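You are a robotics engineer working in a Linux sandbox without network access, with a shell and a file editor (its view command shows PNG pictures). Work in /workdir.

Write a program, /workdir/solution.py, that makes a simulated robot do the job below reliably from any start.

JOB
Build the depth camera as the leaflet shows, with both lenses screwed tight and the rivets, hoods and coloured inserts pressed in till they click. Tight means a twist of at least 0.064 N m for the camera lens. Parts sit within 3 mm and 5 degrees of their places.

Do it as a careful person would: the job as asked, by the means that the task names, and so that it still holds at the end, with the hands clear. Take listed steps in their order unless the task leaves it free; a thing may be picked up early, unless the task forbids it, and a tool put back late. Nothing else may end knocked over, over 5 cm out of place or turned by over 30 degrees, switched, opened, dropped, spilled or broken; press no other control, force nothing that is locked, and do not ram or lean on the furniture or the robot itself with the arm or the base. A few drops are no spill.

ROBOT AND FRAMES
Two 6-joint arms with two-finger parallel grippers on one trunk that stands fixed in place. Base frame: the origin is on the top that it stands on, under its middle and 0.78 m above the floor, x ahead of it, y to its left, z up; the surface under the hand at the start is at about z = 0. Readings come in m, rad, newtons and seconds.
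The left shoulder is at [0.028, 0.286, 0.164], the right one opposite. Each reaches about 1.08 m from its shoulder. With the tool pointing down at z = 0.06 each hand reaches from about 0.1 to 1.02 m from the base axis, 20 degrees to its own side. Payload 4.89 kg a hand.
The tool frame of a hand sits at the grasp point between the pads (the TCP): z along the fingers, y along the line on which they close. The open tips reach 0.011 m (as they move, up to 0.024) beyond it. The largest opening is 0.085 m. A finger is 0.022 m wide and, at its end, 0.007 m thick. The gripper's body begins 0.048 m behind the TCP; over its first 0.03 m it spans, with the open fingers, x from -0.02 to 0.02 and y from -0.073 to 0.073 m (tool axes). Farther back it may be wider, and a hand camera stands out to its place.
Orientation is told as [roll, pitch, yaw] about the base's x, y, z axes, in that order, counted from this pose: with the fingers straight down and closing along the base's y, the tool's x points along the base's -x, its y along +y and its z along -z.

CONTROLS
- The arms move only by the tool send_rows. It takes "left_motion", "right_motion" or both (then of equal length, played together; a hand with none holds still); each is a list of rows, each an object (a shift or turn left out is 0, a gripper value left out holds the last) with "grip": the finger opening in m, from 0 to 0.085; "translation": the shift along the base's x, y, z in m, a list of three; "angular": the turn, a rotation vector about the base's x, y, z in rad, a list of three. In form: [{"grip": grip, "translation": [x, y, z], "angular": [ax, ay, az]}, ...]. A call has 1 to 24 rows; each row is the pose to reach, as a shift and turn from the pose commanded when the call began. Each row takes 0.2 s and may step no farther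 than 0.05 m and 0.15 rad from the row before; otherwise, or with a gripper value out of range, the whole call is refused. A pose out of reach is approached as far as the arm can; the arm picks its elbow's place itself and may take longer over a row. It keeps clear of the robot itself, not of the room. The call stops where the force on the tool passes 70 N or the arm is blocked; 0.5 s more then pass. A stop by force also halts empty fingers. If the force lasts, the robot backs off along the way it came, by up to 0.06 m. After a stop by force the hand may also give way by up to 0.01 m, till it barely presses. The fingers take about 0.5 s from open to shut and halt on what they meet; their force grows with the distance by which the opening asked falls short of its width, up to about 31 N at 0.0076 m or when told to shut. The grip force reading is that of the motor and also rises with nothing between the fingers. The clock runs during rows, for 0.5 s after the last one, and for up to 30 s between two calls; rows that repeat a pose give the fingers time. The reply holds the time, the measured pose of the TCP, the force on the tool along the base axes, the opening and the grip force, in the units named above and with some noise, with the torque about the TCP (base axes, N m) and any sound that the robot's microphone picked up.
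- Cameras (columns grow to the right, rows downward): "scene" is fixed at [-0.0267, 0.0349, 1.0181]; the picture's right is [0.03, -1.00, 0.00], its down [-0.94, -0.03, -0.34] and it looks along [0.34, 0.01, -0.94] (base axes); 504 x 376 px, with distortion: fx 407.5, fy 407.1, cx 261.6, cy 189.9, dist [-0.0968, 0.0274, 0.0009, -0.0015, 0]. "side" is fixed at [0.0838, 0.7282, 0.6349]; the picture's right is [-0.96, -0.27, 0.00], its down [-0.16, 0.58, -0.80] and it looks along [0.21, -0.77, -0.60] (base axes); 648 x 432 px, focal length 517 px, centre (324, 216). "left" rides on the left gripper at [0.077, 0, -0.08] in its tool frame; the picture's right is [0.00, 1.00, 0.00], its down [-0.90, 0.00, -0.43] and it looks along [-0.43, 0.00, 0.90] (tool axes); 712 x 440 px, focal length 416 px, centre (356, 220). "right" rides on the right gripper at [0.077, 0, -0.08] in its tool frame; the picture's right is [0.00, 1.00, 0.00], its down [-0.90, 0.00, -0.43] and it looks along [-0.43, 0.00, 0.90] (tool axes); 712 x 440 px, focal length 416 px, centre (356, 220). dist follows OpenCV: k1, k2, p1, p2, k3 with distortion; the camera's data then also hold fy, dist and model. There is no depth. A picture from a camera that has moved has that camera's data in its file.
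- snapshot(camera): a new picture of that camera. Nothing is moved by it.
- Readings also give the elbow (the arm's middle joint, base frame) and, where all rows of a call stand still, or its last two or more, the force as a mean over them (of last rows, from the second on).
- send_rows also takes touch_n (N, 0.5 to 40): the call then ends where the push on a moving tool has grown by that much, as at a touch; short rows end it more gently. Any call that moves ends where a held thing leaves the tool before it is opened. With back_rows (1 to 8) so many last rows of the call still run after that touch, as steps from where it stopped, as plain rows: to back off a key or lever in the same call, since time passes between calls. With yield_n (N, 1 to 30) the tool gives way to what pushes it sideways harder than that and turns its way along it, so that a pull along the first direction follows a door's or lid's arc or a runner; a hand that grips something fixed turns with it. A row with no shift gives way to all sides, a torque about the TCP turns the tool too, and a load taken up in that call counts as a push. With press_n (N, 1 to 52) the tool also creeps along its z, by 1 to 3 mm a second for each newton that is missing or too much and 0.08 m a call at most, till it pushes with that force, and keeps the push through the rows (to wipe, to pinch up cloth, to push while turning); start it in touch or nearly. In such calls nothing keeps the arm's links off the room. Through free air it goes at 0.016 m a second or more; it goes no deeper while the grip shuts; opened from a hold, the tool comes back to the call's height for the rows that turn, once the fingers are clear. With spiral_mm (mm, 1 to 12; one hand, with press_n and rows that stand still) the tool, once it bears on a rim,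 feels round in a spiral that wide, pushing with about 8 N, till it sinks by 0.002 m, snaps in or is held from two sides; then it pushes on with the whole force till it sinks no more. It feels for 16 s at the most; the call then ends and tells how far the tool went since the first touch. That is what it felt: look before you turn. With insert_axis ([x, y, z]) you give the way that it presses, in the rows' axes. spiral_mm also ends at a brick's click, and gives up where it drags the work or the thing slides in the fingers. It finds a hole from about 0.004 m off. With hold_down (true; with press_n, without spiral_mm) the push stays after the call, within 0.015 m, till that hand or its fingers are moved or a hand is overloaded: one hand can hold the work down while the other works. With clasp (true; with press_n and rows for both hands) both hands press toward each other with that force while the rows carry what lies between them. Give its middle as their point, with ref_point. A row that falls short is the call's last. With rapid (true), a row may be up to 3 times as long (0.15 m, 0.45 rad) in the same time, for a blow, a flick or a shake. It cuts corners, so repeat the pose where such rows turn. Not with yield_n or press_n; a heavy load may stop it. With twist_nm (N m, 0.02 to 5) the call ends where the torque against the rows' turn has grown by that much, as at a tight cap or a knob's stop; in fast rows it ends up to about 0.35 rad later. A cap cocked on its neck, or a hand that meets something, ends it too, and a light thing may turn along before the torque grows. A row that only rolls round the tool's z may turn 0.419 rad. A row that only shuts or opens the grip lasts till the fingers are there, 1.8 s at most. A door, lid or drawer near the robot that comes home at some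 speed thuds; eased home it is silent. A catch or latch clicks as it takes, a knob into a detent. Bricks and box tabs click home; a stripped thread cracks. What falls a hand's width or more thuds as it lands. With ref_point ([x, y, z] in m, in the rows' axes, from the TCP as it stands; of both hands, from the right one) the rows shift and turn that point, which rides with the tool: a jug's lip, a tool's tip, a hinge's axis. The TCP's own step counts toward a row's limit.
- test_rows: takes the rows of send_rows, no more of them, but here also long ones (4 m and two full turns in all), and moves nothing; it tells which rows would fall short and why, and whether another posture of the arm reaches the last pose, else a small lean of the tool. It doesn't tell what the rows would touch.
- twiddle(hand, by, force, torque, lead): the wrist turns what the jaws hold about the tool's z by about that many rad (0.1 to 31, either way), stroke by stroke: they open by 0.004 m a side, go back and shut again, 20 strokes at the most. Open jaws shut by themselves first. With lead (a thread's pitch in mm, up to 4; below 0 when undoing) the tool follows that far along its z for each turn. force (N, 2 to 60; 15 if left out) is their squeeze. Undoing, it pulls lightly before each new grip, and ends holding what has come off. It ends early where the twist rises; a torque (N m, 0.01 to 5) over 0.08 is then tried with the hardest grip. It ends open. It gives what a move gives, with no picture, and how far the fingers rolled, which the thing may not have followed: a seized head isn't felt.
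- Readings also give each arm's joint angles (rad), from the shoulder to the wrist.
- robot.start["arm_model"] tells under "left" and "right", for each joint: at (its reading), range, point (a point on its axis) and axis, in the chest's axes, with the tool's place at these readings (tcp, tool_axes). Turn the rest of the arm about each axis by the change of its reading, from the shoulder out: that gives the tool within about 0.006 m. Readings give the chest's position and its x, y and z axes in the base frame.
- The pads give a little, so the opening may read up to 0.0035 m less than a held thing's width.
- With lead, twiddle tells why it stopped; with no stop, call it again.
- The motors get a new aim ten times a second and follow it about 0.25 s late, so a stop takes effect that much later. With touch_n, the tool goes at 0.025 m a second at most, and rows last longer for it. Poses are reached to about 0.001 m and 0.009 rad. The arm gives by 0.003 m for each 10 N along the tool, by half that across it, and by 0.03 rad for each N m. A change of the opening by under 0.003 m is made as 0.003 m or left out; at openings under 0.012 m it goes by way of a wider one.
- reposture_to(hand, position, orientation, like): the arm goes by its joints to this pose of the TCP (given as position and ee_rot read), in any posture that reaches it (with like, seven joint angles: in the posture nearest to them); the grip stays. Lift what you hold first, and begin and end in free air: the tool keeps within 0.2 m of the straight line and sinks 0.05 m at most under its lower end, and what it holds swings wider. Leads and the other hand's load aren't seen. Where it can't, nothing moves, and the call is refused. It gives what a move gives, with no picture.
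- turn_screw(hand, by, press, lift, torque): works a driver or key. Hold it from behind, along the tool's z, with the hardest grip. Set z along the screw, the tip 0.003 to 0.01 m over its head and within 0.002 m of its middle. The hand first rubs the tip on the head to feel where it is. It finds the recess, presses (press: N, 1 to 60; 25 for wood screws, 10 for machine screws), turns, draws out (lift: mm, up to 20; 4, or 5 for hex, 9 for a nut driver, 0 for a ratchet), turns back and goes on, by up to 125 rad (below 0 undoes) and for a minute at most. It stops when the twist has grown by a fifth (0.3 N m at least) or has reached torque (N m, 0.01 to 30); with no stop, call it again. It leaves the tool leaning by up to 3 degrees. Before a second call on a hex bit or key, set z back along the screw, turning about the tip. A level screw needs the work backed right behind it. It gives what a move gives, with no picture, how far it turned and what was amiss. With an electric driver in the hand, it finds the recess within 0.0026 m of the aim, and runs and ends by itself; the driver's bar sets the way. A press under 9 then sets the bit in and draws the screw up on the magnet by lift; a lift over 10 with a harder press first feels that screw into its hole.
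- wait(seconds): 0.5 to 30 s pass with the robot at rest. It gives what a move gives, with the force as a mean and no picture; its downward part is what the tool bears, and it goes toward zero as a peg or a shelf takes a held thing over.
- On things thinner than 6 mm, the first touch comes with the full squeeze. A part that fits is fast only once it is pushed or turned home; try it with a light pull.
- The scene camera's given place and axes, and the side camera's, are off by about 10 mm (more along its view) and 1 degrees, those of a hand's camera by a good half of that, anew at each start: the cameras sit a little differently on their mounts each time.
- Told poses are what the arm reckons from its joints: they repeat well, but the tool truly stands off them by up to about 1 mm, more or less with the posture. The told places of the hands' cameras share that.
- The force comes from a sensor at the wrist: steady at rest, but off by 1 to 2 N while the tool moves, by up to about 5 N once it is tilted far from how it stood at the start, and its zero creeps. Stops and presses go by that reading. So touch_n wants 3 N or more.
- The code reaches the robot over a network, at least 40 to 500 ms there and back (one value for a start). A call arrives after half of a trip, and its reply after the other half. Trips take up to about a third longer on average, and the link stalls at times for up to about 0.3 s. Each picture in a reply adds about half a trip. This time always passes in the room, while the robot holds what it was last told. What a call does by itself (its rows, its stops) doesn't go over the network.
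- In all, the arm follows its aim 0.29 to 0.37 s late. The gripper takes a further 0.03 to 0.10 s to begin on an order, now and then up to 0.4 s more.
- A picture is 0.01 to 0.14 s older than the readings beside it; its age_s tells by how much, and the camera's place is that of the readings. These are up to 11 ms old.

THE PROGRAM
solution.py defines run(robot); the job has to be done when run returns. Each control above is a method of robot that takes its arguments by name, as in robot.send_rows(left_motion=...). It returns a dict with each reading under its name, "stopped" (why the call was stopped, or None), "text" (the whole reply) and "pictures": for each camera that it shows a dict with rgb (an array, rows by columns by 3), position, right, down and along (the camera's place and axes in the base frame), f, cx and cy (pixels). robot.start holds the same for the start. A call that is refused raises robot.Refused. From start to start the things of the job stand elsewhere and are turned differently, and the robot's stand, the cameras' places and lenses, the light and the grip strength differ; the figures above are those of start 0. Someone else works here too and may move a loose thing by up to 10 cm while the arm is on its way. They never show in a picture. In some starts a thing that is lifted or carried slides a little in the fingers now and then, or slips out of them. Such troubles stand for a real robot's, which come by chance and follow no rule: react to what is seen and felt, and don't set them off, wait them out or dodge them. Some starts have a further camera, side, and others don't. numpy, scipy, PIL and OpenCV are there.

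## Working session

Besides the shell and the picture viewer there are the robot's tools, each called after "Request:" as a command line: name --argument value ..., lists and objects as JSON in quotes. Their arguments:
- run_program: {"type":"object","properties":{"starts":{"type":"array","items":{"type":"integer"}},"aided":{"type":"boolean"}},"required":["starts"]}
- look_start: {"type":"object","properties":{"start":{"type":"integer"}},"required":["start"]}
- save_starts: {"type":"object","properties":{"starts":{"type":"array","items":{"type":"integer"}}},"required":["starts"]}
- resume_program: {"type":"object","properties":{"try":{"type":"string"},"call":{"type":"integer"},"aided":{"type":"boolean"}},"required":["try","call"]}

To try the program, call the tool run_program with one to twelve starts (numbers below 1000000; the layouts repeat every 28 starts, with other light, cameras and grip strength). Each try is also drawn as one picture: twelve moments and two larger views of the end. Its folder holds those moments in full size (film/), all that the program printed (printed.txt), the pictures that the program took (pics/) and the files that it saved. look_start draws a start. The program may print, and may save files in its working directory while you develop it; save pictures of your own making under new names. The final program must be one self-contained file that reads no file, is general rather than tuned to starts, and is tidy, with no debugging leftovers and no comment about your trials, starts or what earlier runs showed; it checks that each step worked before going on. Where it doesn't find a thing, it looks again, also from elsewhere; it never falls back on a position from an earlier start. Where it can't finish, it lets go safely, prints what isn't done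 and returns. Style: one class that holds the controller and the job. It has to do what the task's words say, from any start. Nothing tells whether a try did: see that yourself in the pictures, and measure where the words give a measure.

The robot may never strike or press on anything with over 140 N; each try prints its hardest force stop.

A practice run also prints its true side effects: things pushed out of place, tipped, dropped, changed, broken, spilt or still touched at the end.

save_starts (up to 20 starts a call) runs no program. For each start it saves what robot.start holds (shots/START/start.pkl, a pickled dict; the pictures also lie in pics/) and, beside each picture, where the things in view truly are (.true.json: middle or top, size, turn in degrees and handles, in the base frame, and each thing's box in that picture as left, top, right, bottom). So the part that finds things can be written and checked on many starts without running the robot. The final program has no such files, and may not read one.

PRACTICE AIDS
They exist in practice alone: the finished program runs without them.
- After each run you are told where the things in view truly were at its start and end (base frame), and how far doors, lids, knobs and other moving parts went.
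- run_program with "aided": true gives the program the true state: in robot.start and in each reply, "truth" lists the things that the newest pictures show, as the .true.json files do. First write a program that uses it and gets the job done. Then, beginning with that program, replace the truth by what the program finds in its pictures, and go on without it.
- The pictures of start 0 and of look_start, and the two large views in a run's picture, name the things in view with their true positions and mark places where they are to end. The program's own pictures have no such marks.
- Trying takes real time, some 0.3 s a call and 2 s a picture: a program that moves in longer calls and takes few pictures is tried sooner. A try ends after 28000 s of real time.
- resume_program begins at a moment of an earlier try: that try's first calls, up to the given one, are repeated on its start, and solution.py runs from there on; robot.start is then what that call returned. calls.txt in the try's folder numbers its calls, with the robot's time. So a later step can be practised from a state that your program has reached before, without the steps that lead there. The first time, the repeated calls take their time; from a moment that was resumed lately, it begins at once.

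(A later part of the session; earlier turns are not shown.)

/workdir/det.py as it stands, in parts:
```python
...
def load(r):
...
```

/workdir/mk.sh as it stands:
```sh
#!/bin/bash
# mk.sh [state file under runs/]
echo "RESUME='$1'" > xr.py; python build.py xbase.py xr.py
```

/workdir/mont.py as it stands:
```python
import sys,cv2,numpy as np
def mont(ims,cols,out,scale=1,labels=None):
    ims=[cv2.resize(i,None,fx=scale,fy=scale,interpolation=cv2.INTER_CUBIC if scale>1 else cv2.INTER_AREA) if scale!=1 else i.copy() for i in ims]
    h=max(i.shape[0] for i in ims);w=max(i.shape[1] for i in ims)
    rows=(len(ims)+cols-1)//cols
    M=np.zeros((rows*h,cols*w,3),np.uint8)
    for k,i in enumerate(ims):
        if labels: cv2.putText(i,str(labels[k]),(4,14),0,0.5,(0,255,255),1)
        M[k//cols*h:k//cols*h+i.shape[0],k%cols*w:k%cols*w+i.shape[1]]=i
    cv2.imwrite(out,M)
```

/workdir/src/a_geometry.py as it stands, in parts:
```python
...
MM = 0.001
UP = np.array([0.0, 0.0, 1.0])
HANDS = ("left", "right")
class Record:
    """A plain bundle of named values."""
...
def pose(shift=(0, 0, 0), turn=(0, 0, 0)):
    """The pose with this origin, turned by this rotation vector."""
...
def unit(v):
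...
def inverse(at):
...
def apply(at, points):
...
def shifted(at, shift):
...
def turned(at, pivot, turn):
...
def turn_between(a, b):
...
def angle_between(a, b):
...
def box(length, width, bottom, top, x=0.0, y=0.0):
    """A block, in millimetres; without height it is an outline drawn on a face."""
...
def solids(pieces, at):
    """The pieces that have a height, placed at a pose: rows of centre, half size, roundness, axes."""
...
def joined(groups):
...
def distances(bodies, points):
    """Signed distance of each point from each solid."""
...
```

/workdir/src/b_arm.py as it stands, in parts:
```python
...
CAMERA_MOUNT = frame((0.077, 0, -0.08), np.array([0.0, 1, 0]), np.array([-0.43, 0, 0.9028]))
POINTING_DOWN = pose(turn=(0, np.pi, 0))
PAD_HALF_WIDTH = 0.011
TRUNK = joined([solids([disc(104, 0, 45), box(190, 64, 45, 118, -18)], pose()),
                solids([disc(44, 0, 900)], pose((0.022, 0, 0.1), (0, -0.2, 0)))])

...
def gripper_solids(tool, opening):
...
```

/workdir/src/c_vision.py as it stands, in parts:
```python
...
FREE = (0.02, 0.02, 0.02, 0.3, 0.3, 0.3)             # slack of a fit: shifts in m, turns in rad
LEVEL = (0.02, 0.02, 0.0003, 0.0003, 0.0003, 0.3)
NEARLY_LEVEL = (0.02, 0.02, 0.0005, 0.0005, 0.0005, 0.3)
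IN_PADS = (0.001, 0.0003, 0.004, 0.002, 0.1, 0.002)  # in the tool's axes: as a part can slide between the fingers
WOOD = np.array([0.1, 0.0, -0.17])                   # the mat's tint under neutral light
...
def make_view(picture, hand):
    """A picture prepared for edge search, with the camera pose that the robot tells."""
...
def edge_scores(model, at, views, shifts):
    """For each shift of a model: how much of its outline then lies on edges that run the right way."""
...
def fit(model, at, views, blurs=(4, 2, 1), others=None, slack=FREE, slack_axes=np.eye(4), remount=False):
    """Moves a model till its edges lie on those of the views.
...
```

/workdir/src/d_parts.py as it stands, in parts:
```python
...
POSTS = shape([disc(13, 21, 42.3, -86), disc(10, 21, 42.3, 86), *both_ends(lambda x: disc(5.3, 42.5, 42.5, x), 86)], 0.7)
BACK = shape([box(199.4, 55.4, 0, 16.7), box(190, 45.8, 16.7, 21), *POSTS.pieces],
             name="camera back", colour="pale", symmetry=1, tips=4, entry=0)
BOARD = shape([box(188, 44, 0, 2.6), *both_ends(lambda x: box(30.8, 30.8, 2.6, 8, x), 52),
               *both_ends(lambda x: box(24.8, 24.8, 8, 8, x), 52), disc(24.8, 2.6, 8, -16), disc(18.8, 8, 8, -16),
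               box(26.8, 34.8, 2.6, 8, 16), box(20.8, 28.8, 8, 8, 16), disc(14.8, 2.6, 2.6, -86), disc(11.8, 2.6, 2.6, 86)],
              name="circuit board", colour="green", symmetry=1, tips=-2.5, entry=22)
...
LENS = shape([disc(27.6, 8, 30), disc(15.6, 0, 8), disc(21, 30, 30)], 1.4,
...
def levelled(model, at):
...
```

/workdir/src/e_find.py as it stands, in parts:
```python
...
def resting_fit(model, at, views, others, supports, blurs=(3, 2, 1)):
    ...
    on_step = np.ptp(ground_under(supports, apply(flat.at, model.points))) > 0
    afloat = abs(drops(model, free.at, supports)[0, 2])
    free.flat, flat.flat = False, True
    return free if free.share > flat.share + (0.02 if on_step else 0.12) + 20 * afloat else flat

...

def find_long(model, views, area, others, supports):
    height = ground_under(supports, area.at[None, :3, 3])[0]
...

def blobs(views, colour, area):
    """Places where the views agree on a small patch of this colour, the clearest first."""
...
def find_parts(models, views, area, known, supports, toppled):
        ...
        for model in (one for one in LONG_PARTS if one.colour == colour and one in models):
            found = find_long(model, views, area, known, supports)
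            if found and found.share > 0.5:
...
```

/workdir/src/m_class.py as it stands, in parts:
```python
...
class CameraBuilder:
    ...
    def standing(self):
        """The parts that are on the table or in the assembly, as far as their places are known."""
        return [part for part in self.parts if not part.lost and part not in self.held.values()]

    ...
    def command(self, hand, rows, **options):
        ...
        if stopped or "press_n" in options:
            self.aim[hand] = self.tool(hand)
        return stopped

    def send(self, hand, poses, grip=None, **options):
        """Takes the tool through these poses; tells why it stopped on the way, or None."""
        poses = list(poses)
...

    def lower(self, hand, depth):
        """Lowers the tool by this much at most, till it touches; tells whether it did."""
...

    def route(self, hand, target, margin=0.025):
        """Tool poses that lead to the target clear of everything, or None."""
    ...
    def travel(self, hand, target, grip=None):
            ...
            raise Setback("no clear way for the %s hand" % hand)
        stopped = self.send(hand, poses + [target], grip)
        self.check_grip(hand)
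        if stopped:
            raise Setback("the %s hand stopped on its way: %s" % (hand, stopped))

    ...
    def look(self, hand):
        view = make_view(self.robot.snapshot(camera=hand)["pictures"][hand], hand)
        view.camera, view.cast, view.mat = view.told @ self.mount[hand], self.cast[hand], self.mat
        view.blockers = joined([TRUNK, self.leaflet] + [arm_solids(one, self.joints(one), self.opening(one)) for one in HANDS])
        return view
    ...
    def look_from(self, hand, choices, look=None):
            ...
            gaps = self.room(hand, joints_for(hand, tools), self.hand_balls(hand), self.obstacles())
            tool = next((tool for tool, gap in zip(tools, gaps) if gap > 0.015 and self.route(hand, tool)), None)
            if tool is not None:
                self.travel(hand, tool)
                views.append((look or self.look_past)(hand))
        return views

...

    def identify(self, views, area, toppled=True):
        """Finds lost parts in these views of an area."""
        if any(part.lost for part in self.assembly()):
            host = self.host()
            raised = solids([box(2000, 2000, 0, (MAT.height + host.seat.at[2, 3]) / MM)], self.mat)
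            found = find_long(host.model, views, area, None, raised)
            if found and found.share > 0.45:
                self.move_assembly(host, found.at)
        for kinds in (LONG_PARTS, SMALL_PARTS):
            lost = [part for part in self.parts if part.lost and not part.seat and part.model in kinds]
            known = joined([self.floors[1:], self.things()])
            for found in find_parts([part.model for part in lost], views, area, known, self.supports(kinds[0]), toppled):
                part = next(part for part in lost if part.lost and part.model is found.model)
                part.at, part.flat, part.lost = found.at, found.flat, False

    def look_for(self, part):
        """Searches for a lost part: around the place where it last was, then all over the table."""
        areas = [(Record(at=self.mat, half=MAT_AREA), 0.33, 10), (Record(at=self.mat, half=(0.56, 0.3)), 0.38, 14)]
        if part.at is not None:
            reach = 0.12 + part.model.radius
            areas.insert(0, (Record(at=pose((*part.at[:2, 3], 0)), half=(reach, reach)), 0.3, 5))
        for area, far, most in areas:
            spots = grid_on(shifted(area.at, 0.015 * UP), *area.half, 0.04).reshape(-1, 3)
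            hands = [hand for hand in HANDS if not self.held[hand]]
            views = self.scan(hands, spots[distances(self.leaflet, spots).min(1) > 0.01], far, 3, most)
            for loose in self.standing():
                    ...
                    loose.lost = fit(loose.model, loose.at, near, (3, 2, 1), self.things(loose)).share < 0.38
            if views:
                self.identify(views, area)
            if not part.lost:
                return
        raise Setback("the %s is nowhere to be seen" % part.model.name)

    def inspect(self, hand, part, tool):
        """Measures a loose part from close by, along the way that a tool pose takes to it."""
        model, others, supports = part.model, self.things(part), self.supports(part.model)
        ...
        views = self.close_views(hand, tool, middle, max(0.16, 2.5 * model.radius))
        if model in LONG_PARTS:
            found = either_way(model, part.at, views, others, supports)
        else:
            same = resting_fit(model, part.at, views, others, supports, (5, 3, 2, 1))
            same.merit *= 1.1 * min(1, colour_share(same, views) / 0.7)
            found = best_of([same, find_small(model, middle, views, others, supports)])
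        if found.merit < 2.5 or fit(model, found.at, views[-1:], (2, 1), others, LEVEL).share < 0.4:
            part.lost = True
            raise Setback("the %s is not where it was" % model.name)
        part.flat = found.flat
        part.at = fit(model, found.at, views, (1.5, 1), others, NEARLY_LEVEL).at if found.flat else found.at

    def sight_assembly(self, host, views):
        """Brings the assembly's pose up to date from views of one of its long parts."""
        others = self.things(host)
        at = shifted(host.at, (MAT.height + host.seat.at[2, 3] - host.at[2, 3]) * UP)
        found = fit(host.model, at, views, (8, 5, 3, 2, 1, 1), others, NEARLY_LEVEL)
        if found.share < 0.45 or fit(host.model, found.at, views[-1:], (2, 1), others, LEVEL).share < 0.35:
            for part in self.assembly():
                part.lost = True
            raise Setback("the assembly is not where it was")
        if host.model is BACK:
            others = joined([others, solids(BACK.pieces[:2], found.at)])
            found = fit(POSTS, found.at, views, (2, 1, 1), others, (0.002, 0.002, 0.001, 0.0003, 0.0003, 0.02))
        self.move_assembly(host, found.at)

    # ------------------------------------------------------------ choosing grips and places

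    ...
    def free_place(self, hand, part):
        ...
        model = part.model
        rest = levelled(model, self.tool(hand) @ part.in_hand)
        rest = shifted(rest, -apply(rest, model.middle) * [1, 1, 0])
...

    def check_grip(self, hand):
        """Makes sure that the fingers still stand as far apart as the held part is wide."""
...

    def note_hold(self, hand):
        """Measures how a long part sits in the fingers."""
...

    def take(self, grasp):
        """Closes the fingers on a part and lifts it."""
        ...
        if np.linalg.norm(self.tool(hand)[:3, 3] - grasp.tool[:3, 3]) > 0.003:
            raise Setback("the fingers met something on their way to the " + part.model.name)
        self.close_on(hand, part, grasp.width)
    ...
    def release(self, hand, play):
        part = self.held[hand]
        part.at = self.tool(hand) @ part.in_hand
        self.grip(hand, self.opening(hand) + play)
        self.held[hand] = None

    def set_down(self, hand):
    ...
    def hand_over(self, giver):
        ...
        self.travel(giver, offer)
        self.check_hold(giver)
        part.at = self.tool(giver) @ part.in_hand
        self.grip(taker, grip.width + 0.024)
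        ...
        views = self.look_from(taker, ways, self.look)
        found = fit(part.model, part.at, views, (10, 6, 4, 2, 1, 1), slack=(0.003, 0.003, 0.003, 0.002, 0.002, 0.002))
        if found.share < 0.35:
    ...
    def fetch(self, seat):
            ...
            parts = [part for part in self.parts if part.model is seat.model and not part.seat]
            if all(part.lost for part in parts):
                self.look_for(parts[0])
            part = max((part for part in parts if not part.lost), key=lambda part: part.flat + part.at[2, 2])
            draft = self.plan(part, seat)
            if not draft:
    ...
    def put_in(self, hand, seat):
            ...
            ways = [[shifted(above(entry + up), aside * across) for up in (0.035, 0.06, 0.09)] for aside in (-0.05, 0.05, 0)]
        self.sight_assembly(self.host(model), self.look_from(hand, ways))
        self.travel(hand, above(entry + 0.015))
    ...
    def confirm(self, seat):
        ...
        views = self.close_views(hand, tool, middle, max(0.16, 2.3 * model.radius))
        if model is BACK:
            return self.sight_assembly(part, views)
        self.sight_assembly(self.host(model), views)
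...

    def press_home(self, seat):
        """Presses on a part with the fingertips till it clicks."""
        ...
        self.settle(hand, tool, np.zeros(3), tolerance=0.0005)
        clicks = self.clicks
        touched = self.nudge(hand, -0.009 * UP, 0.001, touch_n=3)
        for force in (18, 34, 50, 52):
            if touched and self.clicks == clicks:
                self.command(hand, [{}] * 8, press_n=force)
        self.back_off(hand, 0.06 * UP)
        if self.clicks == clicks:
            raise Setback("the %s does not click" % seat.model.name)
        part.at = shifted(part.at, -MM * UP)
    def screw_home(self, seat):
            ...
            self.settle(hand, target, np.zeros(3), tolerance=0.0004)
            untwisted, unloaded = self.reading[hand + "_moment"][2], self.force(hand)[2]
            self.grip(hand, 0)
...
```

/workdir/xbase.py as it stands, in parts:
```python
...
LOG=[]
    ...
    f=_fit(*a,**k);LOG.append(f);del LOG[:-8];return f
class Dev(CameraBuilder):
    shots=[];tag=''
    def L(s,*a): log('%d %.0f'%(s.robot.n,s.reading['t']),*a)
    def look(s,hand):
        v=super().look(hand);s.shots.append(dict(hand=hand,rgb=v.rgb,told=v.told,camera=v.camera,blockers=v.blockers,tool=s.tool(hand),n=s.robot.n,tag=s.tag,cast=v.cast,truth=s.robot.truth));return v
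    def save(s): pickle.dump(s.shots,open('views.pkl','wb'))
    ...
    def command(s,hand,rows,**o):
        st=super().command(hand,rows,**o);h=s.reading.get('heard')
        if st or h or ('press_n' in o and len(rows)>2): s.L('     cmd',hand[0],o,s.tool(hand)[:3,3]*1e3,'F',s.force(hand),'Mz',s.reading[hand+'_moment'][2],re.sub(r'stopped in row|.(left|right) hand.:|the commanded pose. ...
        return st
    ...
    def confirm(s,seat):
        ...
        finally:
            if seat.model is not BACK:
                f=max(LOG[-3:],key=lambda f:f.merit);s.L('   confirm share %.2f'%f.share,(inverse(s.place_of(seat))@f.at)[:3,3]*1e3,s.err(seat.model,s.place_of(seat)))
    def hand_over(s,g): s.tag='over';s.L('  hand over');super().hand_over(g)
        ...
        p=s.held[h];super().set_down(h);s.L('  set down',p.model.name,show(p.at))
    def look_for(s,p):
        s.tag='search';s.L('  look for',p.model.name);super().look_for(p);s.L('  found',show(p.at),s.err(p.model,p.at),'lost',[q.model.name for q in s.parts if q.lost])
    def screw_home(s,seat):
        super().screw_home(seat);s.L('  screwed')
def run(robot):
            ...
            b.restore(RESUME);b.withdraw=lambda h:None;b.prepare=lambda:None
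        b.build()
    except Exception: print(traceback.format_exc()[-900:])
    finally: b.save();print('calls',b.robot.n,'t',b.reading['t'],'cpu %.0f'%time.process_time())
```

```bash
cd /workdir && cp src/m_class.py m_class_v1.txt && python - <<'E'
s=open('src/m_class.py').read()
def rep(a,b):
    global s
    assert s.count(a)==1,(s.count(a),a)
    s=s.replace(a,b)
def between(a,b,new):
    global s
    i=s.index(a);j=s.index(b,i);s=s[:i]+new+s[j:]
rep('''        """The parts that are on the table or in the assembly, as far as their places are known."""
        return [part for part in self.parts if not part.lost and part not in self.held.values()]''',
'''        """The parts that are in the assembly, or on the table at known places."""
        return [part for part in self.parts if (part.seat or not part.lost) and part not in self.held.values()]''')
rep('''            self.aim[hand] = self.tool(hand)
        return stopped
''','''            self.aim[hand] = self.tool(hand)
        if self.held[hand] and "left the tool" in str(stopped):
            self.lose(hand)
        return stopped
''')
rep('''        stopped = self.send(hand, poses + [target], grip)
        self.check_grip(hand)
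''','''        stopped = self.send(hand, poses + [target] * 2, grip)
        self.check_grip(hand)
''')
between("    def lower(","    def route(",'''    def lower(self, hand, depth, force=4):
        """Lowers the tool by this much at most, till it touches with this force."""
        unloaded = self.force(hand)
        self.nudge(hand, -depth * UP, 0.0015, touch_n=force)
        self.ease(hand, unloaded)

    def ease(self, hand, unloaded):
        """Takes most of the push off the tool."""
        push = self.force(hand) - unloaded
        if np.linalg.norm(push) > 4:
            self.nudge(hand, 0.8 * push * GIVE)

''')
rep('''        view = make_view(self.robot.snapshot(camera=hand)["pictures"][hand], hand)
        view.camera, view.cast, view.mat = view.told @ self.mount[hand], self.cast[hand], self.mat
''','''        self.reading = self.robot.snapshot(camera=hand)
        view = make_view(self.reading["pictures"][hand], hand)
        view.camera, view.cast, view.mat, view.tool = view.told @ self.mount[hand], self.cast[hand], self.mat, self.tool(hand)
''')
rep('''            tool = next((tool for tool, gap in zip(tools, gaps) if gap > 0.015 and self.route(hand, tool)), None)
            if tool is not None:
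                self.travel(hand, tool)
                views.append((look or self.look_past)(hand))
''','''            way = next(filter(None, (self.route(hand, tool) for tool, gap in zip(tools, gaps) if gap > 0.015)), None)
            if way:
                self.send(hand, way + way[-1:] * 2)
                views.append((look or self.look_past)(hand))
                self.check_grip(hand)
''')
between("    def identify(","    def look_for(",'''    def identify(self, views, area, toppled=True):
        """Finds lost parts in these views of an area."""
        for host in [part for part in self.assembly() if part.lost]:
            raised = solids([box(2000, 2000, 0, (MAT.height + host.seat.at[2, 3]) / MM)], self.mat)
            found = find_long(host.model, views, area, None, raised, False)
            if found and found.share > 0.45:
                self.move_assembly(host, found.at)
        for kinds in (LONG_PARTS, SMALL_PARTS):
            lost = [part for part in self.parts if part.lost and not part.seat and part.model in kinds]
            known = joined([self.floors[1:], self.things()])
            for found in find_parts([part.model for part in lost], views, area, known, self.supports(kinds[0]), toppled):
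                part = next(part for part in lost if part.lost and part.model is found.model)
                part.at, part.flat, part.lost = found.at, found.flat, False

    def find_on_top(self, part, views):
        """Finds a small part that lies on one of the long parts."""
        known, supports = self.things(), self.supports(part.model)
        points = np.vstack([grid_on(one.at, 0.09, 0.012, 0.0225).reshape(-1, 3) for one in self.standing() if one.model in LONG_PARTS])
        points[:, 2] = ground_under(supports, points) + part.model.size.min() / 2
        fits = filter(None, (find_small(part.model, point, views, known, supports) for point in points))
        found = best_of(one for one in fits if distances(known, apply(one.at, [part.model.middle])).min() > 0.003)
        if found and found.share > 0.55 and found.merit > 3:
            part.at, part.flat, part.lost = found.at, found.flat, False

''')
rep('''            if views:
                self.identify(views, area)
            if not part.lost:
                return
        raise Setback("the %s is nowhere to be seen" % part.model.name)
''','''            if views:
                self.identify(views, area)
            if views and part.lost and part.model in SMALL_PARTS:
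                self.find_on_top(part, views)
            if not part.lost:
                return
        raise Setback("the %s is nowhere to be seen" % part.model.name)
''')
between("    def sight_assembly(","    # ------------------------------------------------------------ choosing",'''    def sight_assembly(self, host, views):
        """Brings the assembly's pose up to date from views of one of its long parts."""
        others = self.things(host)
        at = shifted(host.at, (MAT.height + host.seat.at[2, 3] - host.at[2, 3]) * UP)
        found = find_near(host.model, at, views, others, NEARLY_LEVEL)
        if found.share < 0.45 or fit(host.model, found.at, views[-1:], (2, 1), others, LEVEL).share < 0.35:
            host.lost = True
            raise Setback("the assembly is not where it was")
        if host.model is BACK:
            others = joined([others, solids(BACK.pieces[:2], found.at)])
            found = fit(POSTS, found.at, views, (2, 1, 1), others, (0.002, 0.002, 0.001, 0.0003, 0.0003, 0.02))
        self.move_assembly(host, found.at)

''')
rep("rest = levelled(model, self.tool(hand) @ part.in_hand)","rest = levelled(model, POINTING_DOWN @ part.in_hand)")
between("    def check_grip(","    def take(",'''    def lose(self, hand):
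        part, self.held[hand] = self.held[hand], None
        part.at, part.lost = self.tool(hand) @ part.in_hand, True
        raise Setback("the %s is not in the fingers" % part.model.name)

    def check_grip(self, hand):
        """Makes sure that the fingers still stand as far apart as the held part is wide."""
        part = self.held[hand]
        if part and not -0.0038 < self.opening(hand) - part.width < 0.005:
            self.lose(hand)

    def close_on(self, hand, part, width):
        """Shuts the fingers on a part, which they centre and square up."""
        in_hand = inverse(self.tool(hand)) @ part.at
        self.grip(hand, 0)
        closing, middle = in_hand[1, :3], apply(in_hand, part.model.middle)
        nearest = np.argmax(np.abs(closing))
        square = closing * ([1, 1, 0] if part.model.symmetry == 0 and nearest < 2 else np.eye(3)[nearest])
        in_hand = turned(in_hand, middle, np.cross(in_hand[:3, :3] @ unit(square), [0, 1, 0]))
        part.in_hand, part.width, part.tries = shifted(in_hand, (0, -middle[1], 0)), width, 0
        self.held[hand] = part
        self.check_grip(hand)

    def check_hold(self, hand, views):
        """Measures in a hand's own views how far the held part has slid down, or a long one has dipped."""
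        part, fingers = self.held[hand], gripper_solids(pose(), self.opening(hand))
        views = [Record(**{**vars(view), "camera": inverse(view.tool) @ view.camera, "blockers": fingers}) for view in views]
        slides = np.arange(-0.5, 9, 0.25)[:, None] * MM * unit(-self.tool(hand)[2, :3] * [1, 0, 1])
        slid = shifted(part.in_hand, slides[np.argmax(edge_scores(part.model, part.in_hand, views, slides))])
        if part.model in LONG_PARTS:
            slid = best_of(fit(part.model, turned(slid, np.zeros(3), (0, dip, 0)), views, (10, 6, 4, 2, 1, 1), slack=IN_PADS)
                           for dip in (0, -0.1, 0.1)).at
        part.in_hand = slid

''')
rep('''            raise Setback("the fingers met something on their way to the " + part.model.name)''','''            part.lost = True
            raise Setback("the fingers met something on their way to the " + part.model.name)''')
rep('''        self.check_grip(hand)
        self.note_hold(hand)
''','''        self.check_grip(hand)
''')
rep('''        part.at = self.tool(hand) @ part.in_hand
        self.grip(hand, self.opening(hand) + play)
        self.held[hand] = None
''','''        part.at, self.held[hand] = self.tool(hand) @ part.in_hand, None
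        self.grip(hand, self.opening(hand) + play)
''')
rep("        self.check_hold(giver)\n","")
rep("slack=(0.003, 0.003, 0.003, 0.002, 0.002, 0.002))","slack=(0.004, 0.004, 0.004, 0.005, 0.005, 0.005))")
rep('''            if all(part.lost for part in parts):
                self.look_for(parts[0])
            part = max((part for part in parts if not part.lost), key=lambda part: part.flat + part.at[2, 2])
''','''            missing = [part for part in parts if part.lost and (part.at is not None or all(one.lost for one in parts))]
            if missing:
                self.look_for(missing[0])
            part = max((part for part in parts if not part.lost), key=lambda part: part.flat + part.at[2, 2])
''')
rep('''        raise Setback("the %s is nowhere to be seen" % part.model.name)
''','''        part.at = part.at if part.seat else None
        raise Setback("the %s is nowhere to be seen" % part.model.name)
''')
between("        self.sight_assembly(self.host(model), self.look_from(hand, ways))","        self.check_grip(hand)\n        if gap() > allowed:",'''        views = self.look_from(hand, ways)
        self.sight_assembly(self.host(model), views)
        self.check_hold(hand, views)
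        self.travel(hand, above(entry + 0.015))
        self.glide(hand, above(entry + 0.004), 0.004)
        self.settle(hand, above(0), part.in_hand[:3, 3])
        unloaded, seat.clicks = self.force(hand), self.clicks
        allowed = {BOARD: 0.005, LENS: 0.0055}.get(model, 0.0022)
        for force in (4, 8, 11):
            if gap() > allowed:
                self.lower(hand, gap() + 0.003, force)
        if gap() > allowed:
            self.command(hand, [{}] * 3, press_n=9, spiral_mm=3 + part.tries, insert_axis=[0, 0, -1])
            self.ease(hand, unloaded)
''')
between("        if model is BACK:\n            return self.sight_assembly(part, views)","    def press_home(",'''        if model in LONG_PARTS:
            found = find_near(model, part.at, views, self.things(part), FREE)
            found = best_of(fit(model, found.at @ pose(turn=half * UP), views, (2, 1), self.things(part)) for half in (0, np.pi))
            rises = apply(found.at, [[x, y, 0] for x in (-0.1, 0.1) for y in (-0.02, 0.02)])[:, 2] - MAT.height - seat.at[2, 3]
            seated = rises.max() < 0.0035 and (model is BACK or angle_between(found.at[:3, 0], part.at[:3, 0]) < 0.5)
        else:
            self.sight_assembly(self.host(), views)
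            found = best_of(fit(model, shifted(part.at, up * UP), views, (4, 2, 1, 1), self.things(part), IN_SEAT)
                            for up in (0, 0.003, model.entry * MM))
            off = found.at[:3, 3] - part.at[:3, 3]
            seated = np.abs(off[:2]).max() < 0.0025 and off[2] < (0.0058 if model is LENS else 0.0022)
        if found.share < 0.4 or not seated:
            part.at, part.flat, part.seat, seat.part = found.at, False, None, None
            raise Setback("the %s does not sit in its place" % model.name)
        if model in LONG_PARTS:
            self.move_assembly(part, levelled(model, found.at))

''')
rep('''        clicks = self.clicks
        touched = self.nudge(hand, -0.009 * UP, 0.001, touch_n=3)
        for force in (18, 34, 50, 52):
            if touched and self.clicks == clicks:
                self.command(hand, [{}] * 8, press_n=force)
        self.back_off(hand, 0.06 * UP)
        if self.clicks == clicks:
''','''        if self.nudge(hand, -0.009 * UP, 0.001, touch_n=3):
            for force in (18, 34, 50, 52):
                self.command(hand, [{}] * 8, press_n=force)
                if self.clicks > seat.clicks:
                    break
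        self.back_off(hand, 0.06 * UP)
        if self.clicks == seat.clicks:
''')
rep('''untwisted, unloaded = self.reading[hand + "_moment"][2], self.force(hand)[2]''','''untwisted, unloaded = self.reading[hand + "_moment"][2], self.force(hand)''')
rep('''        if any(part.lost for part in self.assembly()):
            self.look_for(self.host())
''','''        for host in [part for part in self.assembly() if part.lost]:
            self.look_for(host)
''')
open('src/m_class.py','w').write(s)

s=open('src/b_arm.py').read()
rep("PAD_HALF_WIDTH = 0.011\n","PAD_HALF_WIDTH = 0.011\nGIVE = np.array([0.15, 0.15, 0.3]) * MM         # for each newton on a tool that points down\n")
open('src/b_arm.py','w').write(s)
s=open('src/c_vision.py').read()
between("IN_PADS =","WOOD =","""IN_PADS = (0.0003, 0.0005, 0.004, 0.01, 0.1, 0.01)   # in the tool's axes: as a part can slide between the fingers
IN_SEAT = (0.001, 0.001, 0.004, 0.01, 0.01, 0.02)
""")
open('src/c_vision.py','w').write(s)
s=open('src/e_find.py').read()
rep("    afloat = abs(drops(model, free.at, supports)[0, 2])\n","    afloat = abs(drops(model, free.at, supports)[0, 2]) * (model in SMALL_PARTS)\n")
between("def find_long(","def blobs(",'''def find_near(model, at, views, others, slack):
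    """The fit of a long part that may have been pushed a little from this pose."""
    def from_starts(alongs, asides, yaws):
        return best_of(fit(model, at @ pose((along, aside, 0), yaw * UP), views, (8, 5, 3, 2), others, slack)
                       for along, aside, yaw in itertools.product(alongs, asides, yaws))

    found = fit(model, from_starts((0, -0.008, 0.008), [0], [0]).at, views, (1.5, 1), others, slack)
    if found.share < 0.6:
        wider = from_starts((0, -0.012, 0.012), (0, -0.01, 0.01), (0, -0.1, 0.1))
        found = best_of([found, fit(model, wider.at, views, (1.5, 1), others, slack)])
    return found


def find_long(model, views, area, others, supports, toppled):
    """The fit of a long part in an area; with toppled, it may also lean on something or lie on any side."""
    height = ground_under(supports, area.at[None, :3, 3])[0]
    guesses = oblongs(views, model, area, height, 3)
    found = best_of(either_way(model, at, nearest_views(views, at[:3, 3], 7), others, supports) for at in guesses)
    if toppled and guesses and found.share < 0.65:
        leans = [(roll, dip, 0) for roll in (0, -0.45, 0.45) for dip in (0, -0.18, 0.18)]
        turns = [pose(turn=turn) for turn in leans + [(np.pi / 2, 0, 0), (-np.pi / 2, 0, 0), (np.pi, 0, 0)]]
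        rough = best_of(fit(model, at @ pose(model.middle) @ turn @ pose(-model.middle), nearest_views(views, at[:3, 3], 4),
                            (12, 8, 5, 3, 2), others)
                        for rise in (0.005, 0.02, 0.04) for at in oblongs(views, model, area, height + rise, 1) for turn in turns)
        found = best_of([found, rough and either_way(model, rough.at, nearest_views(views, rough.at[:3, 3], 7), others, supports)])
    return found


''')
rep("found = find_long(model, views, area, known, supports)","found = find_long(model, views, area, known, supports, toppled)")
open('src/e_find.py','w').write(s)

s=open('xbase.py').read()
between("    def note_hold","    def sight_assembly",'''    def close_on(s,hand,part,width):
        try: super().close_on(hand,part,width)
        finally:
            if abs(s.opening(hand)-width)>0.0012: s.L('   closed %.1f for %.1f'%(s.opening(hand)*1e3,width*1e3))
    def check_hold(s,hand,views):
        p=s.held[hand];a=p.in_hand;m=p.model.middle;super().check_hold(hand,views)
        s.L('   hold',(apply(p.in_hand,m)-apply(a,m))*1e3,'dip %.1f'%(turn_between(a,p.in_hand)[1]*57.3),'after',s.err(p.model,s.tool(hand)@p.in_hand))
''')
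rep("truth=s.robot.truth));return v","truth=s.robot.truth,held={h:(p.model.name,p.in_hand,s.opening(h)) for h,p in s.held.items() if p}));return v")
rep("""            if seat.model is not BACK:
                f=max(LOG[-3:],key=lambda f:f.merit);s.L('   confirm share %.2f'%f.share,(inverse(s.place_of(seat))@f.at)[:3,3]*1e3,s.err(seat.model,s.place_of(seat)))""",
"""            if seat.model in LONG_PARTS:
                f=max(LOG[-2:],key=lambda f:f.merit);s.L('   confirm share %.2f/%.2f'%(f.share,min(g.share for g in LOG[-2:])),show(f.at),s.err(seat.model,f.at))
            else:
                f=max(LOG[-3:],key=lambda f:f.merit);s.L('   confirm share %.2f'%f.share,(inverse(s.place_of(seat))@f.at)[:3,3]*1e3,s.err(seat.model,s.place_of(seat)))""")
rep("        st=super().command(hand,rows,**o);h=s.reading.get('heard')\n","        try: st=super().command(hand,rows,**o)\n        except Setback: s.L('     DROP',hand[0],s.tool(hand)[:3,3]*1e3,'rows',len(rows),str(s.reading['stopped'])[:22],'since grip %.1f'%(s.reading['t']-s.t0),s.reading.get('heard'));raise\n        h=s.reading.get('heard')\n")
rep("        try: super().close_on(hand,part,width)\n        finally:\n","        try: super().close_on(hand,part,width)\n        finally:\n            s.t0=s.reading['t']\n")
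rep("shots=[];tag=''","shots=[];tag='';t0=0")
rep("    def look_for(s,p):\n","    def look_for(s,p):\n        s.save()\n")
rep("        b.build()\n","        b.build()\n")
rep("class Dev(CameraBuilder):\n","class Dev(CameraBuilder):\n    def persist(s,action,tries):\n        return super().persist(action,min(tries,DEVTRIES))\n")
rep("LOG=[]\n","LOG=[];DEVTRIES=4\n")
open('xbase.py','w').write(s)
E
./mk.sh
```

```text
1906 lines
```

Request:
run_program --starts '[1,2,3,4]' --aided true

```text
start 1: the program crashed; ended at 14 s after 7 calls; force stops 0; side effects: none; picture: runs/029_start1/film.png
truly, at the start (base frame, m): camera back middle [0.154, 0.029, 0.026], turned -112.0 degrees; circuit board middle [0.382, 0.002, 0.018], turned -90.0 degrees; image sensor middle [0.392, 0.129, 0.015], turned 160.0 degrees; image sensor middle [0.297, 0.008, 0.015], turned -114.0 degrees; dot projector middle [0.163, -0.1, 0.015], turned 82.0 degrees; heat sink middle [0.3, -0.085, 0.015], turned 61.0 degrees; camera cover middle [0.384, -0.21, 0.023], turned 91.0 degrees; push rivet middle [0.187, -0.259, 0.019], turned -17.0 degrees; camera lens middle [0.171, -0.323, 0.021], turned -63.0 degrees; lens hood middle [0.291, 0.194, 0.023], turned 88.0 degrees; push rivet middle [0.121, -0.173, 0.008], turned 31.0 degrees; camera lens middle [0.398, -0.353, 0.021], turned 75.0 degrees; lens hood middle [0.423, -0.449, 0.02], turned -96.0 degrees; projector window middle [0.179, 0.207, 0.014], turned 142.0 degrees; camera leaflet middle [0.525, 0.075, 0.133], turned -90.0 degrees; letter r middle [0.591, -0.404, 0.072], turned -101.0 degrees
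truly, at the end (base frame, m): camera back middle [0.154, 0.029, 0.026], turned -112.0 degrees; circuit board middle [0.382, 0.002, 0.018], turned -90.0 degrees; image sensor middle [0.392, 0.129, 0.015], turned 160.0 degrees; image sensor middle [0.297, 0.008, 0.015], turned -114.0 degrees; dot projector middle [0.163, -0.1, 0.015], turned 82.0 degrees; heat sink middle [0.3, -0.085, 0.015], turned 61.0 degrees; camera cover middle [0.384, -0.21, 0.023], turned 91.0 degrees; push rivet middle [0.187, -0.259, 0.019], turned -17.0 degrees; camera lens middle [0.171, -0.323, 0.021], turned -63.0 degrees; lens hood middle [0.291, 0.194, 0.023], turned 88.0 degrees; push rivet middle [0.121, -0.173, 0.008], turned 31.0 degrees; camera lens middle [0.398, -0.353, 0.021], turned 75.0 degrees; lens hood middle [0.423, -0.449, 0.02], turned -96.0 degrees; projector window middle [0.179, 0.207, 0.014], turned 142.0 degrees; status lens middle [0.345, -0.414, 0.012], turned 24.0 degrees
iew
    views += [self.look(hand) for hand in HANDS]
              ~~~~~~~~~^^^^^^
  File "solution.py", line 1830, in look
    v=super().look(hand);s.shots.append(dict(hand=hand,rgb=v.rgb,told=v.told,camera=v.camera,blockers=v.blockers,tool=s.tool(hand),n=s.robot.n,tag=s.tag,cast=v.cast,truth=s.robot.truth,held={h:(p.model.name,p.in_hand,s.opening(h)) for h,p in s.held.items() if p}));return v
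  File "solution.py", line 1171, in look
    view.camera, view.cast, view.mat, view.tool = view.told @ self.mount[hand], self.cast[hand], self.mat, self.tool(hand)
                                                                                                           ~~~~~~~~~^^^^^^
  File "solution.py", line 952, in tool
    turn = Rotation.from_euler("xyz", self.reading[hand + "_ee_rot"]).as_rotvec()
                                      ~~~~~~~~~~~~^^^^^^^^^^^^^^^^^^
KeyError: 'left_ee_rot'

Traceback (most recent call last):
  File "solution.py", line 1903, in run
    finally: b.save();print('calls',b.robot.n,'t',b.reading['t'],'cpu %.0f'%time.process_time())
                                                  ~~~~~~~~~^^^^^
KeyError: 't'

start 2: the program crashed; ended at 14 s after 7 calls; force stops 0; side effects: none; picture: runs/029_start2/film.png
truly, at the start (base frame, m): camera back middle [0.245, -0.026, 0.026], turned 0.0 degrees; circuit board middle [0.432, 0.002, 0.018], turned -90.0 degrees; image sensor middle [0.219, -0.092, 0.015], turned 28.0 degrees; image sensor middle [0.421, 0.193, 0.015], turned 162.0 degrees; dot projector middle [0.375, 0.209, 0.015], turned 129.0 degrees; heat sink middle [0.263, 0.041, 0.015], turned -97.0 degrees; camera cover middle [0.455, -0.269, 0.023], turned 68.0 degrees; push rivet middle [0.316, -0.364, 0.019], turned -79.0 degrees; camera lens middle [0.374, -0.107, 0.021], turned -124.0 degrees; lens hood middle [0.229, 0.223, 0.021], turned -178.0 degrees; push rivet middle [0.253, -0.089, 0.019], turned -154.0 degrees; camera lens middle [0.377, -0.406, 0.021], turned 61.0 degrees; lens hood middle [0.342, -0.279, 0.023], turned -21.0 degrees; projector window middle [0.22, 0.042, 0.014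], turned 156.0 degrees; status lens middle [0.511, -0.42, 0.008], turned 106.0 degrees; capital letter s middle [0.692, -0.418, 0.072], turned -105.0 degrees
truly, at the end (base frame, m): camera back middle [0.245, -0.026, 0.026], turned 0.0 degrees; circuit board middle [0.432, 0.002, 0.018], turned -90.0 degrees; image sensor middle [0.219, -0.092, 0.015], turned 28.0 degrees; image sensor middle [0.421, 0.193, 0.015], turned 162.0 degrees; dot projector middle [0.375, 0.209, 0.015], turned 129.0 degrees; heat sink middle [0.263, 0.041, 0.015], turned -97.0 degrees; camera cover middle [0.455, -0.269, 0.023], turned 68.0 degrees; push rivet middle [0.316, -0.364, 0.019], turned -79.0 degrees; camera lens middle [0.374, -0.107, 0.021], turned -124.0 degrees; lens hood middle [0.229, 0.223, 0.021], turned -178.0 degrees; push rivet middle [0.253, -0.089, 0.019], turned -154.0 degrees; camera lens middle [0.377, -0.406, 0.021], turned 61.0 degrees; lens hood middle [0.342, -0.279, 0.023], turned -21.0 degrees; projector window middle [0.22, 0.042, 0.014], turned 156.0 degrees; status lens middle [0.511, -0.42, 0.008], turned 106.0 degrees
iew
    views += [self.look(hand) for hand in HANDS]
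              ~~~~~~~~~^^^^^^
  File "solution.py", line 1830, in look
    v=super().look(hand);s.shots.append(dict(hand=hand,rgb=v.rgb,told=v.told,camera=v.camera,blockers=v.blockers,tool=s.tool(hand),n=s.robot.n,tag=s.tag,cast=v.cast,truth=s.robot.truth,held={h:(p.model.name,p.in_hand,s.opening(h)) for h,p in s.held.items() if p}));return v
  File "solution.py", line 1171, in look
    view.camera, view.cast, view.mat, view.tool = view.told @ self.mount[hand], self.cast[hand], self.mat, self.tool(hand)
                                                                                                           ~~~~~~~~~^^^^^^
  File "solution.py", line 952, in tool
    turn = Rotation.from_euler("xyz", self.reading[hand + "_ee_rot"]).as_rotvec()
                                      ~~~~~~~~~~~~^^^^^^^^^^^^^^^^^^
KeyError: 'left_ee_rot'

Traceback (most recent call last):
  File "solution.py", line 1903, in run
    finally: b.save();print('calls',b.robot.n,'t',b.reading['t'],'cpu %.0f'%time.process_time())
                                                  ~~~~~~~~~^^^^^
KeyError: 't'

start 3: the program crashed; ended at 16 s after 7 calls; force stops 0; side effects: none; picture: runs/029_start3/film.png
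truly, at the start (base frame, m): camera back middle [0.282, -0.118, 0.027], turned -90.0 degrees; circuit board middle [0.432, 0.002, 0.018], turned -90.0 degrees; image sensor middle [0.335, -0.009, 0.015], turned 93.0 degrees; image sensor middle [0.236, 0.046, 0.015], turned 63.0 degrees; dot projector middle [0.338, -0.236, 0.015], turned -166.0 degrees; heat sink middle [0.225, 0.172, 0.015], turned 164.0 degrees; camera cover middle [0.432, -0.243, 0.023], turned -90.0 degrees; push rivet middle [0.221, -0.058, 0.019], turned 72.0 degrees; camera lens middle [0.277, -0.255, 0.021], turned 153.0 degrees; lens hood middle [0.332, 0.104, 0.023], turned -99.0 degrees; push rivet middle [0.348, -0.307, 0.019], turned 180.0 degrees; camera lens middle [0.287, -0.445, 0.021], turned -81.0 degrees; lens hood middle [0.344, -0.411, 0.023], turned -26.0 degrees; projector window middle [0.446, 0.226, 0.009], turned 10.0 degrees; status lens middle [0.365, -0.363, 0.012], turned 22.0 degrees; camera leaflet middle [0.575, 0.075, 0.133], turned -90.0 degrees
truly, at the end (base frame, m): camera back middle [0.282, -0.118, 0.027], turned -90.0 degrees; circuit board middle [0.432, 0.002, 0.018], turned -90.0 degrees; image sensor middle [0.335, -0.009, 0.015], turned 93.0 degrees; image sensor middle [0.236, 0.046, 0.015], turned 63.0 degrees; dot projector middle [0.338, -0.236, 0.015], turned -166.0 degrees; heat sink middle [0.225, 0.172, 0.015], turned 164.0 degrees; camera cover middle [0.432, -0.243, 0.023], turned -90.0 degrees; push rivet middle [0.221, -0.058, 0.019], turned 72.0 degrees; camera lens middle [0.277, -0.255, 0.021], turned 153.0 degrees; lens hood middle [0.332, 0.104, 0.023], turned -99.0 degrees; push rivet middle [0.348, -0.307, 0.019], turned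 180.0 degrees; camera lens middle [0.287, -0.445, 0.021], turned -81.0 degrees; lens hood middle [0.344, -0.411, 0.023], turned -26.0 degrees; projector window middle [0.446, 0.226, 0.009], turned 10.0 degrees; status lens middle [0.365, -0.363, 0.012], turned 22.0 degrees
iew
    views += [self.look(hand) for hand in HANDS]
              ~~~~~~~~~^^^^^^
  File "solution.py", line 1830, in look
    v=super().look(hand);s.shots.append(dict(hand=hand,rgb=v.rgb,told=v.told,camera=v.camera,blockers=v.blockers,tool=s.tool(hand),n=s.robot.n,tag=s.tag,cast=v.cast,truth=s.robot.truth,held={h:(p.model.name,p.in_hand,s.opening(h)) for h,p in s.held.items() if p}));return v
  File "solution.py", line 1171, in look
    view.camera, view.cast, view.mat, view.tool = view.told @ self.mount[hand], self.cast[hand], self.mat, self.tool(hand)
                                                                                                           ~~~~~~~~~^^^^^^
  File "solution.py", line 952, in tool
    turn = Rotation.from_euler("xyz", self.reading[hand + "_ee_rot"]).as_rotvec()
                                      ~~~~~~~~~~~~^^^^^^^^^^^^^^^^^^
KeyError: 'left_ee_rot'

Traceback (most recent call last):
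  File "solution.py", line 1903, in run
    finally: b.save();print('calls',b.robot.n,'t',b.reading['t'],'cpu %.0f'%time.process_time())
                                                  ~~~~~~~~~^^^^^
KeyError: 't'

start 4: the program crashed; ended at 16 s after 7 calls; force stops 0; side effects: none; picture: runs/029_start4/film.png
truly, at the start (base frame, m): camera back middle [0.282, -0.018, 0.027], turned -90.0 degrees; circuit board middle [0.432, 0.102, 0.018], turned -90.0 degrees; image sensor middle [0.24, 0.119, 0.015], turned -84.0 degrees; image sensor middle [0.375, 0.015, 0.015], turned -38.0 degrees; dot projector middle [0.336, -0.08, 0.015], turned -91.0 degrees; heat sink middle [0.321, 0.13, 0.015], turned 134.0 degrees; camera cover middle [0.435, -0.259, 0.023], turned 120.0 degrees; push rivet middle [0.39, -0.07, 0.019], turned 39.0 degrees; camera lens middle [0.216, -0.217, 0.021], turned -117.0 degrees; lens hood middle [0.322, 0.258, 0.023], turned -155.0 degrees; push rivet middle [0.236, -0.055, 0.019], turned 59.0 degrees; camera lens middle [0.32, -0.347, 0.021], turned 142.0 degrees; lens hood middle [0.297, -0.156, 0.023], turned 129.0 degrees; projector window middle [0.364, 0.326, 0.009], turned -178.0 degrees; status lens middle [0.324, -0.224, 0.012], turned 65.0 degrees; camera leaflet middle [0.575, 0.175, 0.133], turned -90.0 degrees
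truly, at the end (base frame, m): camera back middle [0.282, -0.018, 0.027], turned -90.0 degrees; circuit board middle [0.432, 0.102, 0.018], turned -90.0 degrees; image sensor middle [0.24, 0.119, 0.015], turned -84.0 degrees; image sensor middle [0.375, 0.015, 0.015], turned -38.0 degrees; dot projector middle [0.336, -0.08, 0.015], turned -91.0 degrees; heat sink middle [0.321, 0.13, 0.015], turned 134.0 degrees; camera cover middle [0.435, -0.259, 0.023], turned 120.0 degrees; push rivet middle [0.39, -0.07, 0.019], turned 39.0 degrees; camera lens middle [0.216, -0.217, 0.021], turned -117.0 degrees; lens hood middle [0.322, 0.258, 0.023], turned -155.0 degrees; push rivet middle [0.236, -0.055, 0.019], turned 59.0 degrees; camera lens middle [0.32, -0.347, 0.021], turned 142.0 degrees; lens hood middle [0.297, -0.156, 0.023], turned 129.0 degrees; projector window middle [0.364, 0.326, 0.009], turned -178.0 degrees; status lens middle [0.324, -0.224, 0.012], turned 65.0 degrees
iew
    views += [self.look(hand) for hand in HANDS]
              ~~~~~~~~~^^^^^^
  File "solution.py", line 1830, in look
    v=super().look(hand);s.shots.append(dict(hand=hand,rgb=v.rgb,told=v.told,camera=v.camera,blockers=v.blockers,tool=s.tool(hand),n=s.robot.n,tag=s.tag,cast=v.cast,truth=s.robot.truth,held={h:(p.model.name,p.in_hand,s.opening(h)) for h,p in s.held.items() if p}));return v
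  File "solution.py", line 1171, in look
    view.camera, view.cast, view.mat, view.tool = view.told @ self.mount[hand], self.cast[hand], self.mat, self.tool(hand)
                                                                                                           ~~~~~~~~~^^^^^^
  File "solution.py", line 952, in tool
    turn = Rotation.from_euler("xyz", self.reading[hand + "_ee_rot"]).as_rotvec()
                                      ~~~~~~~~~~~~^^^^^^^^^^^^^^^^^^
KeyError: 'left_ee_rot'

Traceback (most recent call last):
  File "solution.py", line 1903, in run
    finally: b.save();print('calls',b.robot.n,'t',b.reading['t'],'cpu %.0f'%time.process_time())
                                                  ~~~~~~~~~^^^^^
KeyError: 't'
```

```bash
cd /workdir && cat > t1.py <<'E'
exec(open('dev.py').read())
for r in ('028_start1','028_start3'):
  S=pickle.load(open(f'runs/{r}/views.pkl','rb'))
  for h in HANDS:
    T=[s for s in S if s['hand']==h]
    D=np.array([(s['told'][:3,3]-(s['tool']@CAMERA_MOUNT)[:3,3])*1e3 for s in T])
    R=np.array([s['tool'][:3,:3] for s in T]);P=np.array([s['tool'][:3,3] for s in T])
    A=np.concatenate([R,np.tile(np.eye(3),(len(T),1,1))],2).reshape(-1,6);x=np.linalg.lstsq(A,D.ravel(),rcond=None)[0]
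    print(r,h,'base mean',D.mean(0),'std',D.std(0),'fit',x,'res',(D.ravel()-A@x).reshape(-1,3).std(0))
S=pickle.load(open(f'runs/028_start1/views.pkl','rb'))
for s in S[24:50]: print(s['n'],s['tag'],s['hand'][0],s['tool'][:3,3]*1e3,(s['told'][:3,3]-(s['tool']@CAMERA_MOUNT)[:3,3])*1e3)
E
python t1.py; cat runs/028_start1/pics/$(ls runs/028_start1/pics | grep json | sed -n 30p)
```

```text
028_start1 left base mean [0.61 0.1  0.06] std [0.2  0.18 0.2 ] fit [-0.1   0.02  0.34  0.62  0.07  0.4 ] res [0.19 0.16 0.2 ]
028_start1 right base mean [-0.22 -0.3  -0.34] std [0.2  0.19 0.17] fit [-0.09  0.02  0.33 -0.23 -0.35 -0.01] res [0.2  0.18 0.16]
028_start3 left base mean [-0.73 -0.23  0.1 ] std [0.24 0.2  0.16] fit [-0.07  0.01  0.09 -0.74 -0.22  0.17] res [0.23 0.2  0.15]
028_start3 right base mean [ 0.26  0.47 -0.44] std [0.23 0.19 0.19] fit [-0.08  0.01  0.02  0.23  0.46 -0.42] res [0.21 0.19 0.19]
67 confirm l [284.2  18.4 164.5] [0.54 0.31 0.24]
69 confirm l [123.7  19.5 168.1] [1.04 0.05 0.37]
71 confirm l [204.9  19.  166.3] [ 0.68 -0.03 -0.2 ]
75 inspect l [301.6  28.  156.2] [ 0.68 -0.06  0.27]
77 inspect l [461.3  58.8 219.5] [ 0.48 -0.16  0.37]
79 inspect l [381.1  28.8 155.5] [ 0.77 -0.1   0.12]
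85 take l [381.9   2.2  73.2] [0.84 0.36 0.06]
87 put l [115.8  47.1 123.4] [ 0.98  0.04 -0.14]
89 put l [311.4  46.  123.3] [ 0.64 -0.02  0.01]
91 hold l [201.2  47.4  85.1] [ 0.58 -0.12  0.11]
102 confirm l [128.5  64.6 152.7] [0.89 0.06 0.16]
104 confirm l [275.   63.8 152.9] [ 0.51 -0.04 -0.14]
106 confirm l [201.7  63.9 152.9] [0.59 0.16 0.06]
109 inspect l [282.3 -44.3  79.9] [1.26 0.25 0.3 ]
111 inspect l [325.4  52.2  79.6] [ 0.8  -0.09  0.2 ]
113 inspect l [304.1   3.6  79.4] [ 0.8  -0.29  0.1 ]
120 put l [251.2  98.9 102.2] [ 0.86  0.24 -0.47]
122 put l [151.5  99.6 101.7] [ 0.46  0.26 -0.05]
124 put l [201.8  99.4 101.8] [0.92 0.16 0.15]
126 hold l [202.   99.   81.3] [0.46 0.34 0.03]
134 confirm l [255.1 106.1 103.6] [ 0.26  0.16 -0.15]
136 confirm l [148.8 107.1 103.5] [ 0.72  0.06 -0.05]
138 confirm l [202.4 106.5 103.4] [ 0.36  0.26 -0.25]
141 inspect l [381.3  76.7  79.9] [ 0.46  0.06 -0.24]
143 inspect l [417.7 176.   79.2] [ 0.65 -0.15  0.12]
145 inspect l [399.8 126.1  79.6] [0.66 0.16 0.06]
{"position": [0.1263, -0.0573, 0.2486], "right": [-0.9996, 0.0074, 0.0286], "down": [0.019, 0.9034, 0.4283], "along": [-0.0227, 0.4287, -0.9032], "f": 416.0, "cx": 356.0, "cy": 220.0, "age_s": 0.036}
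```

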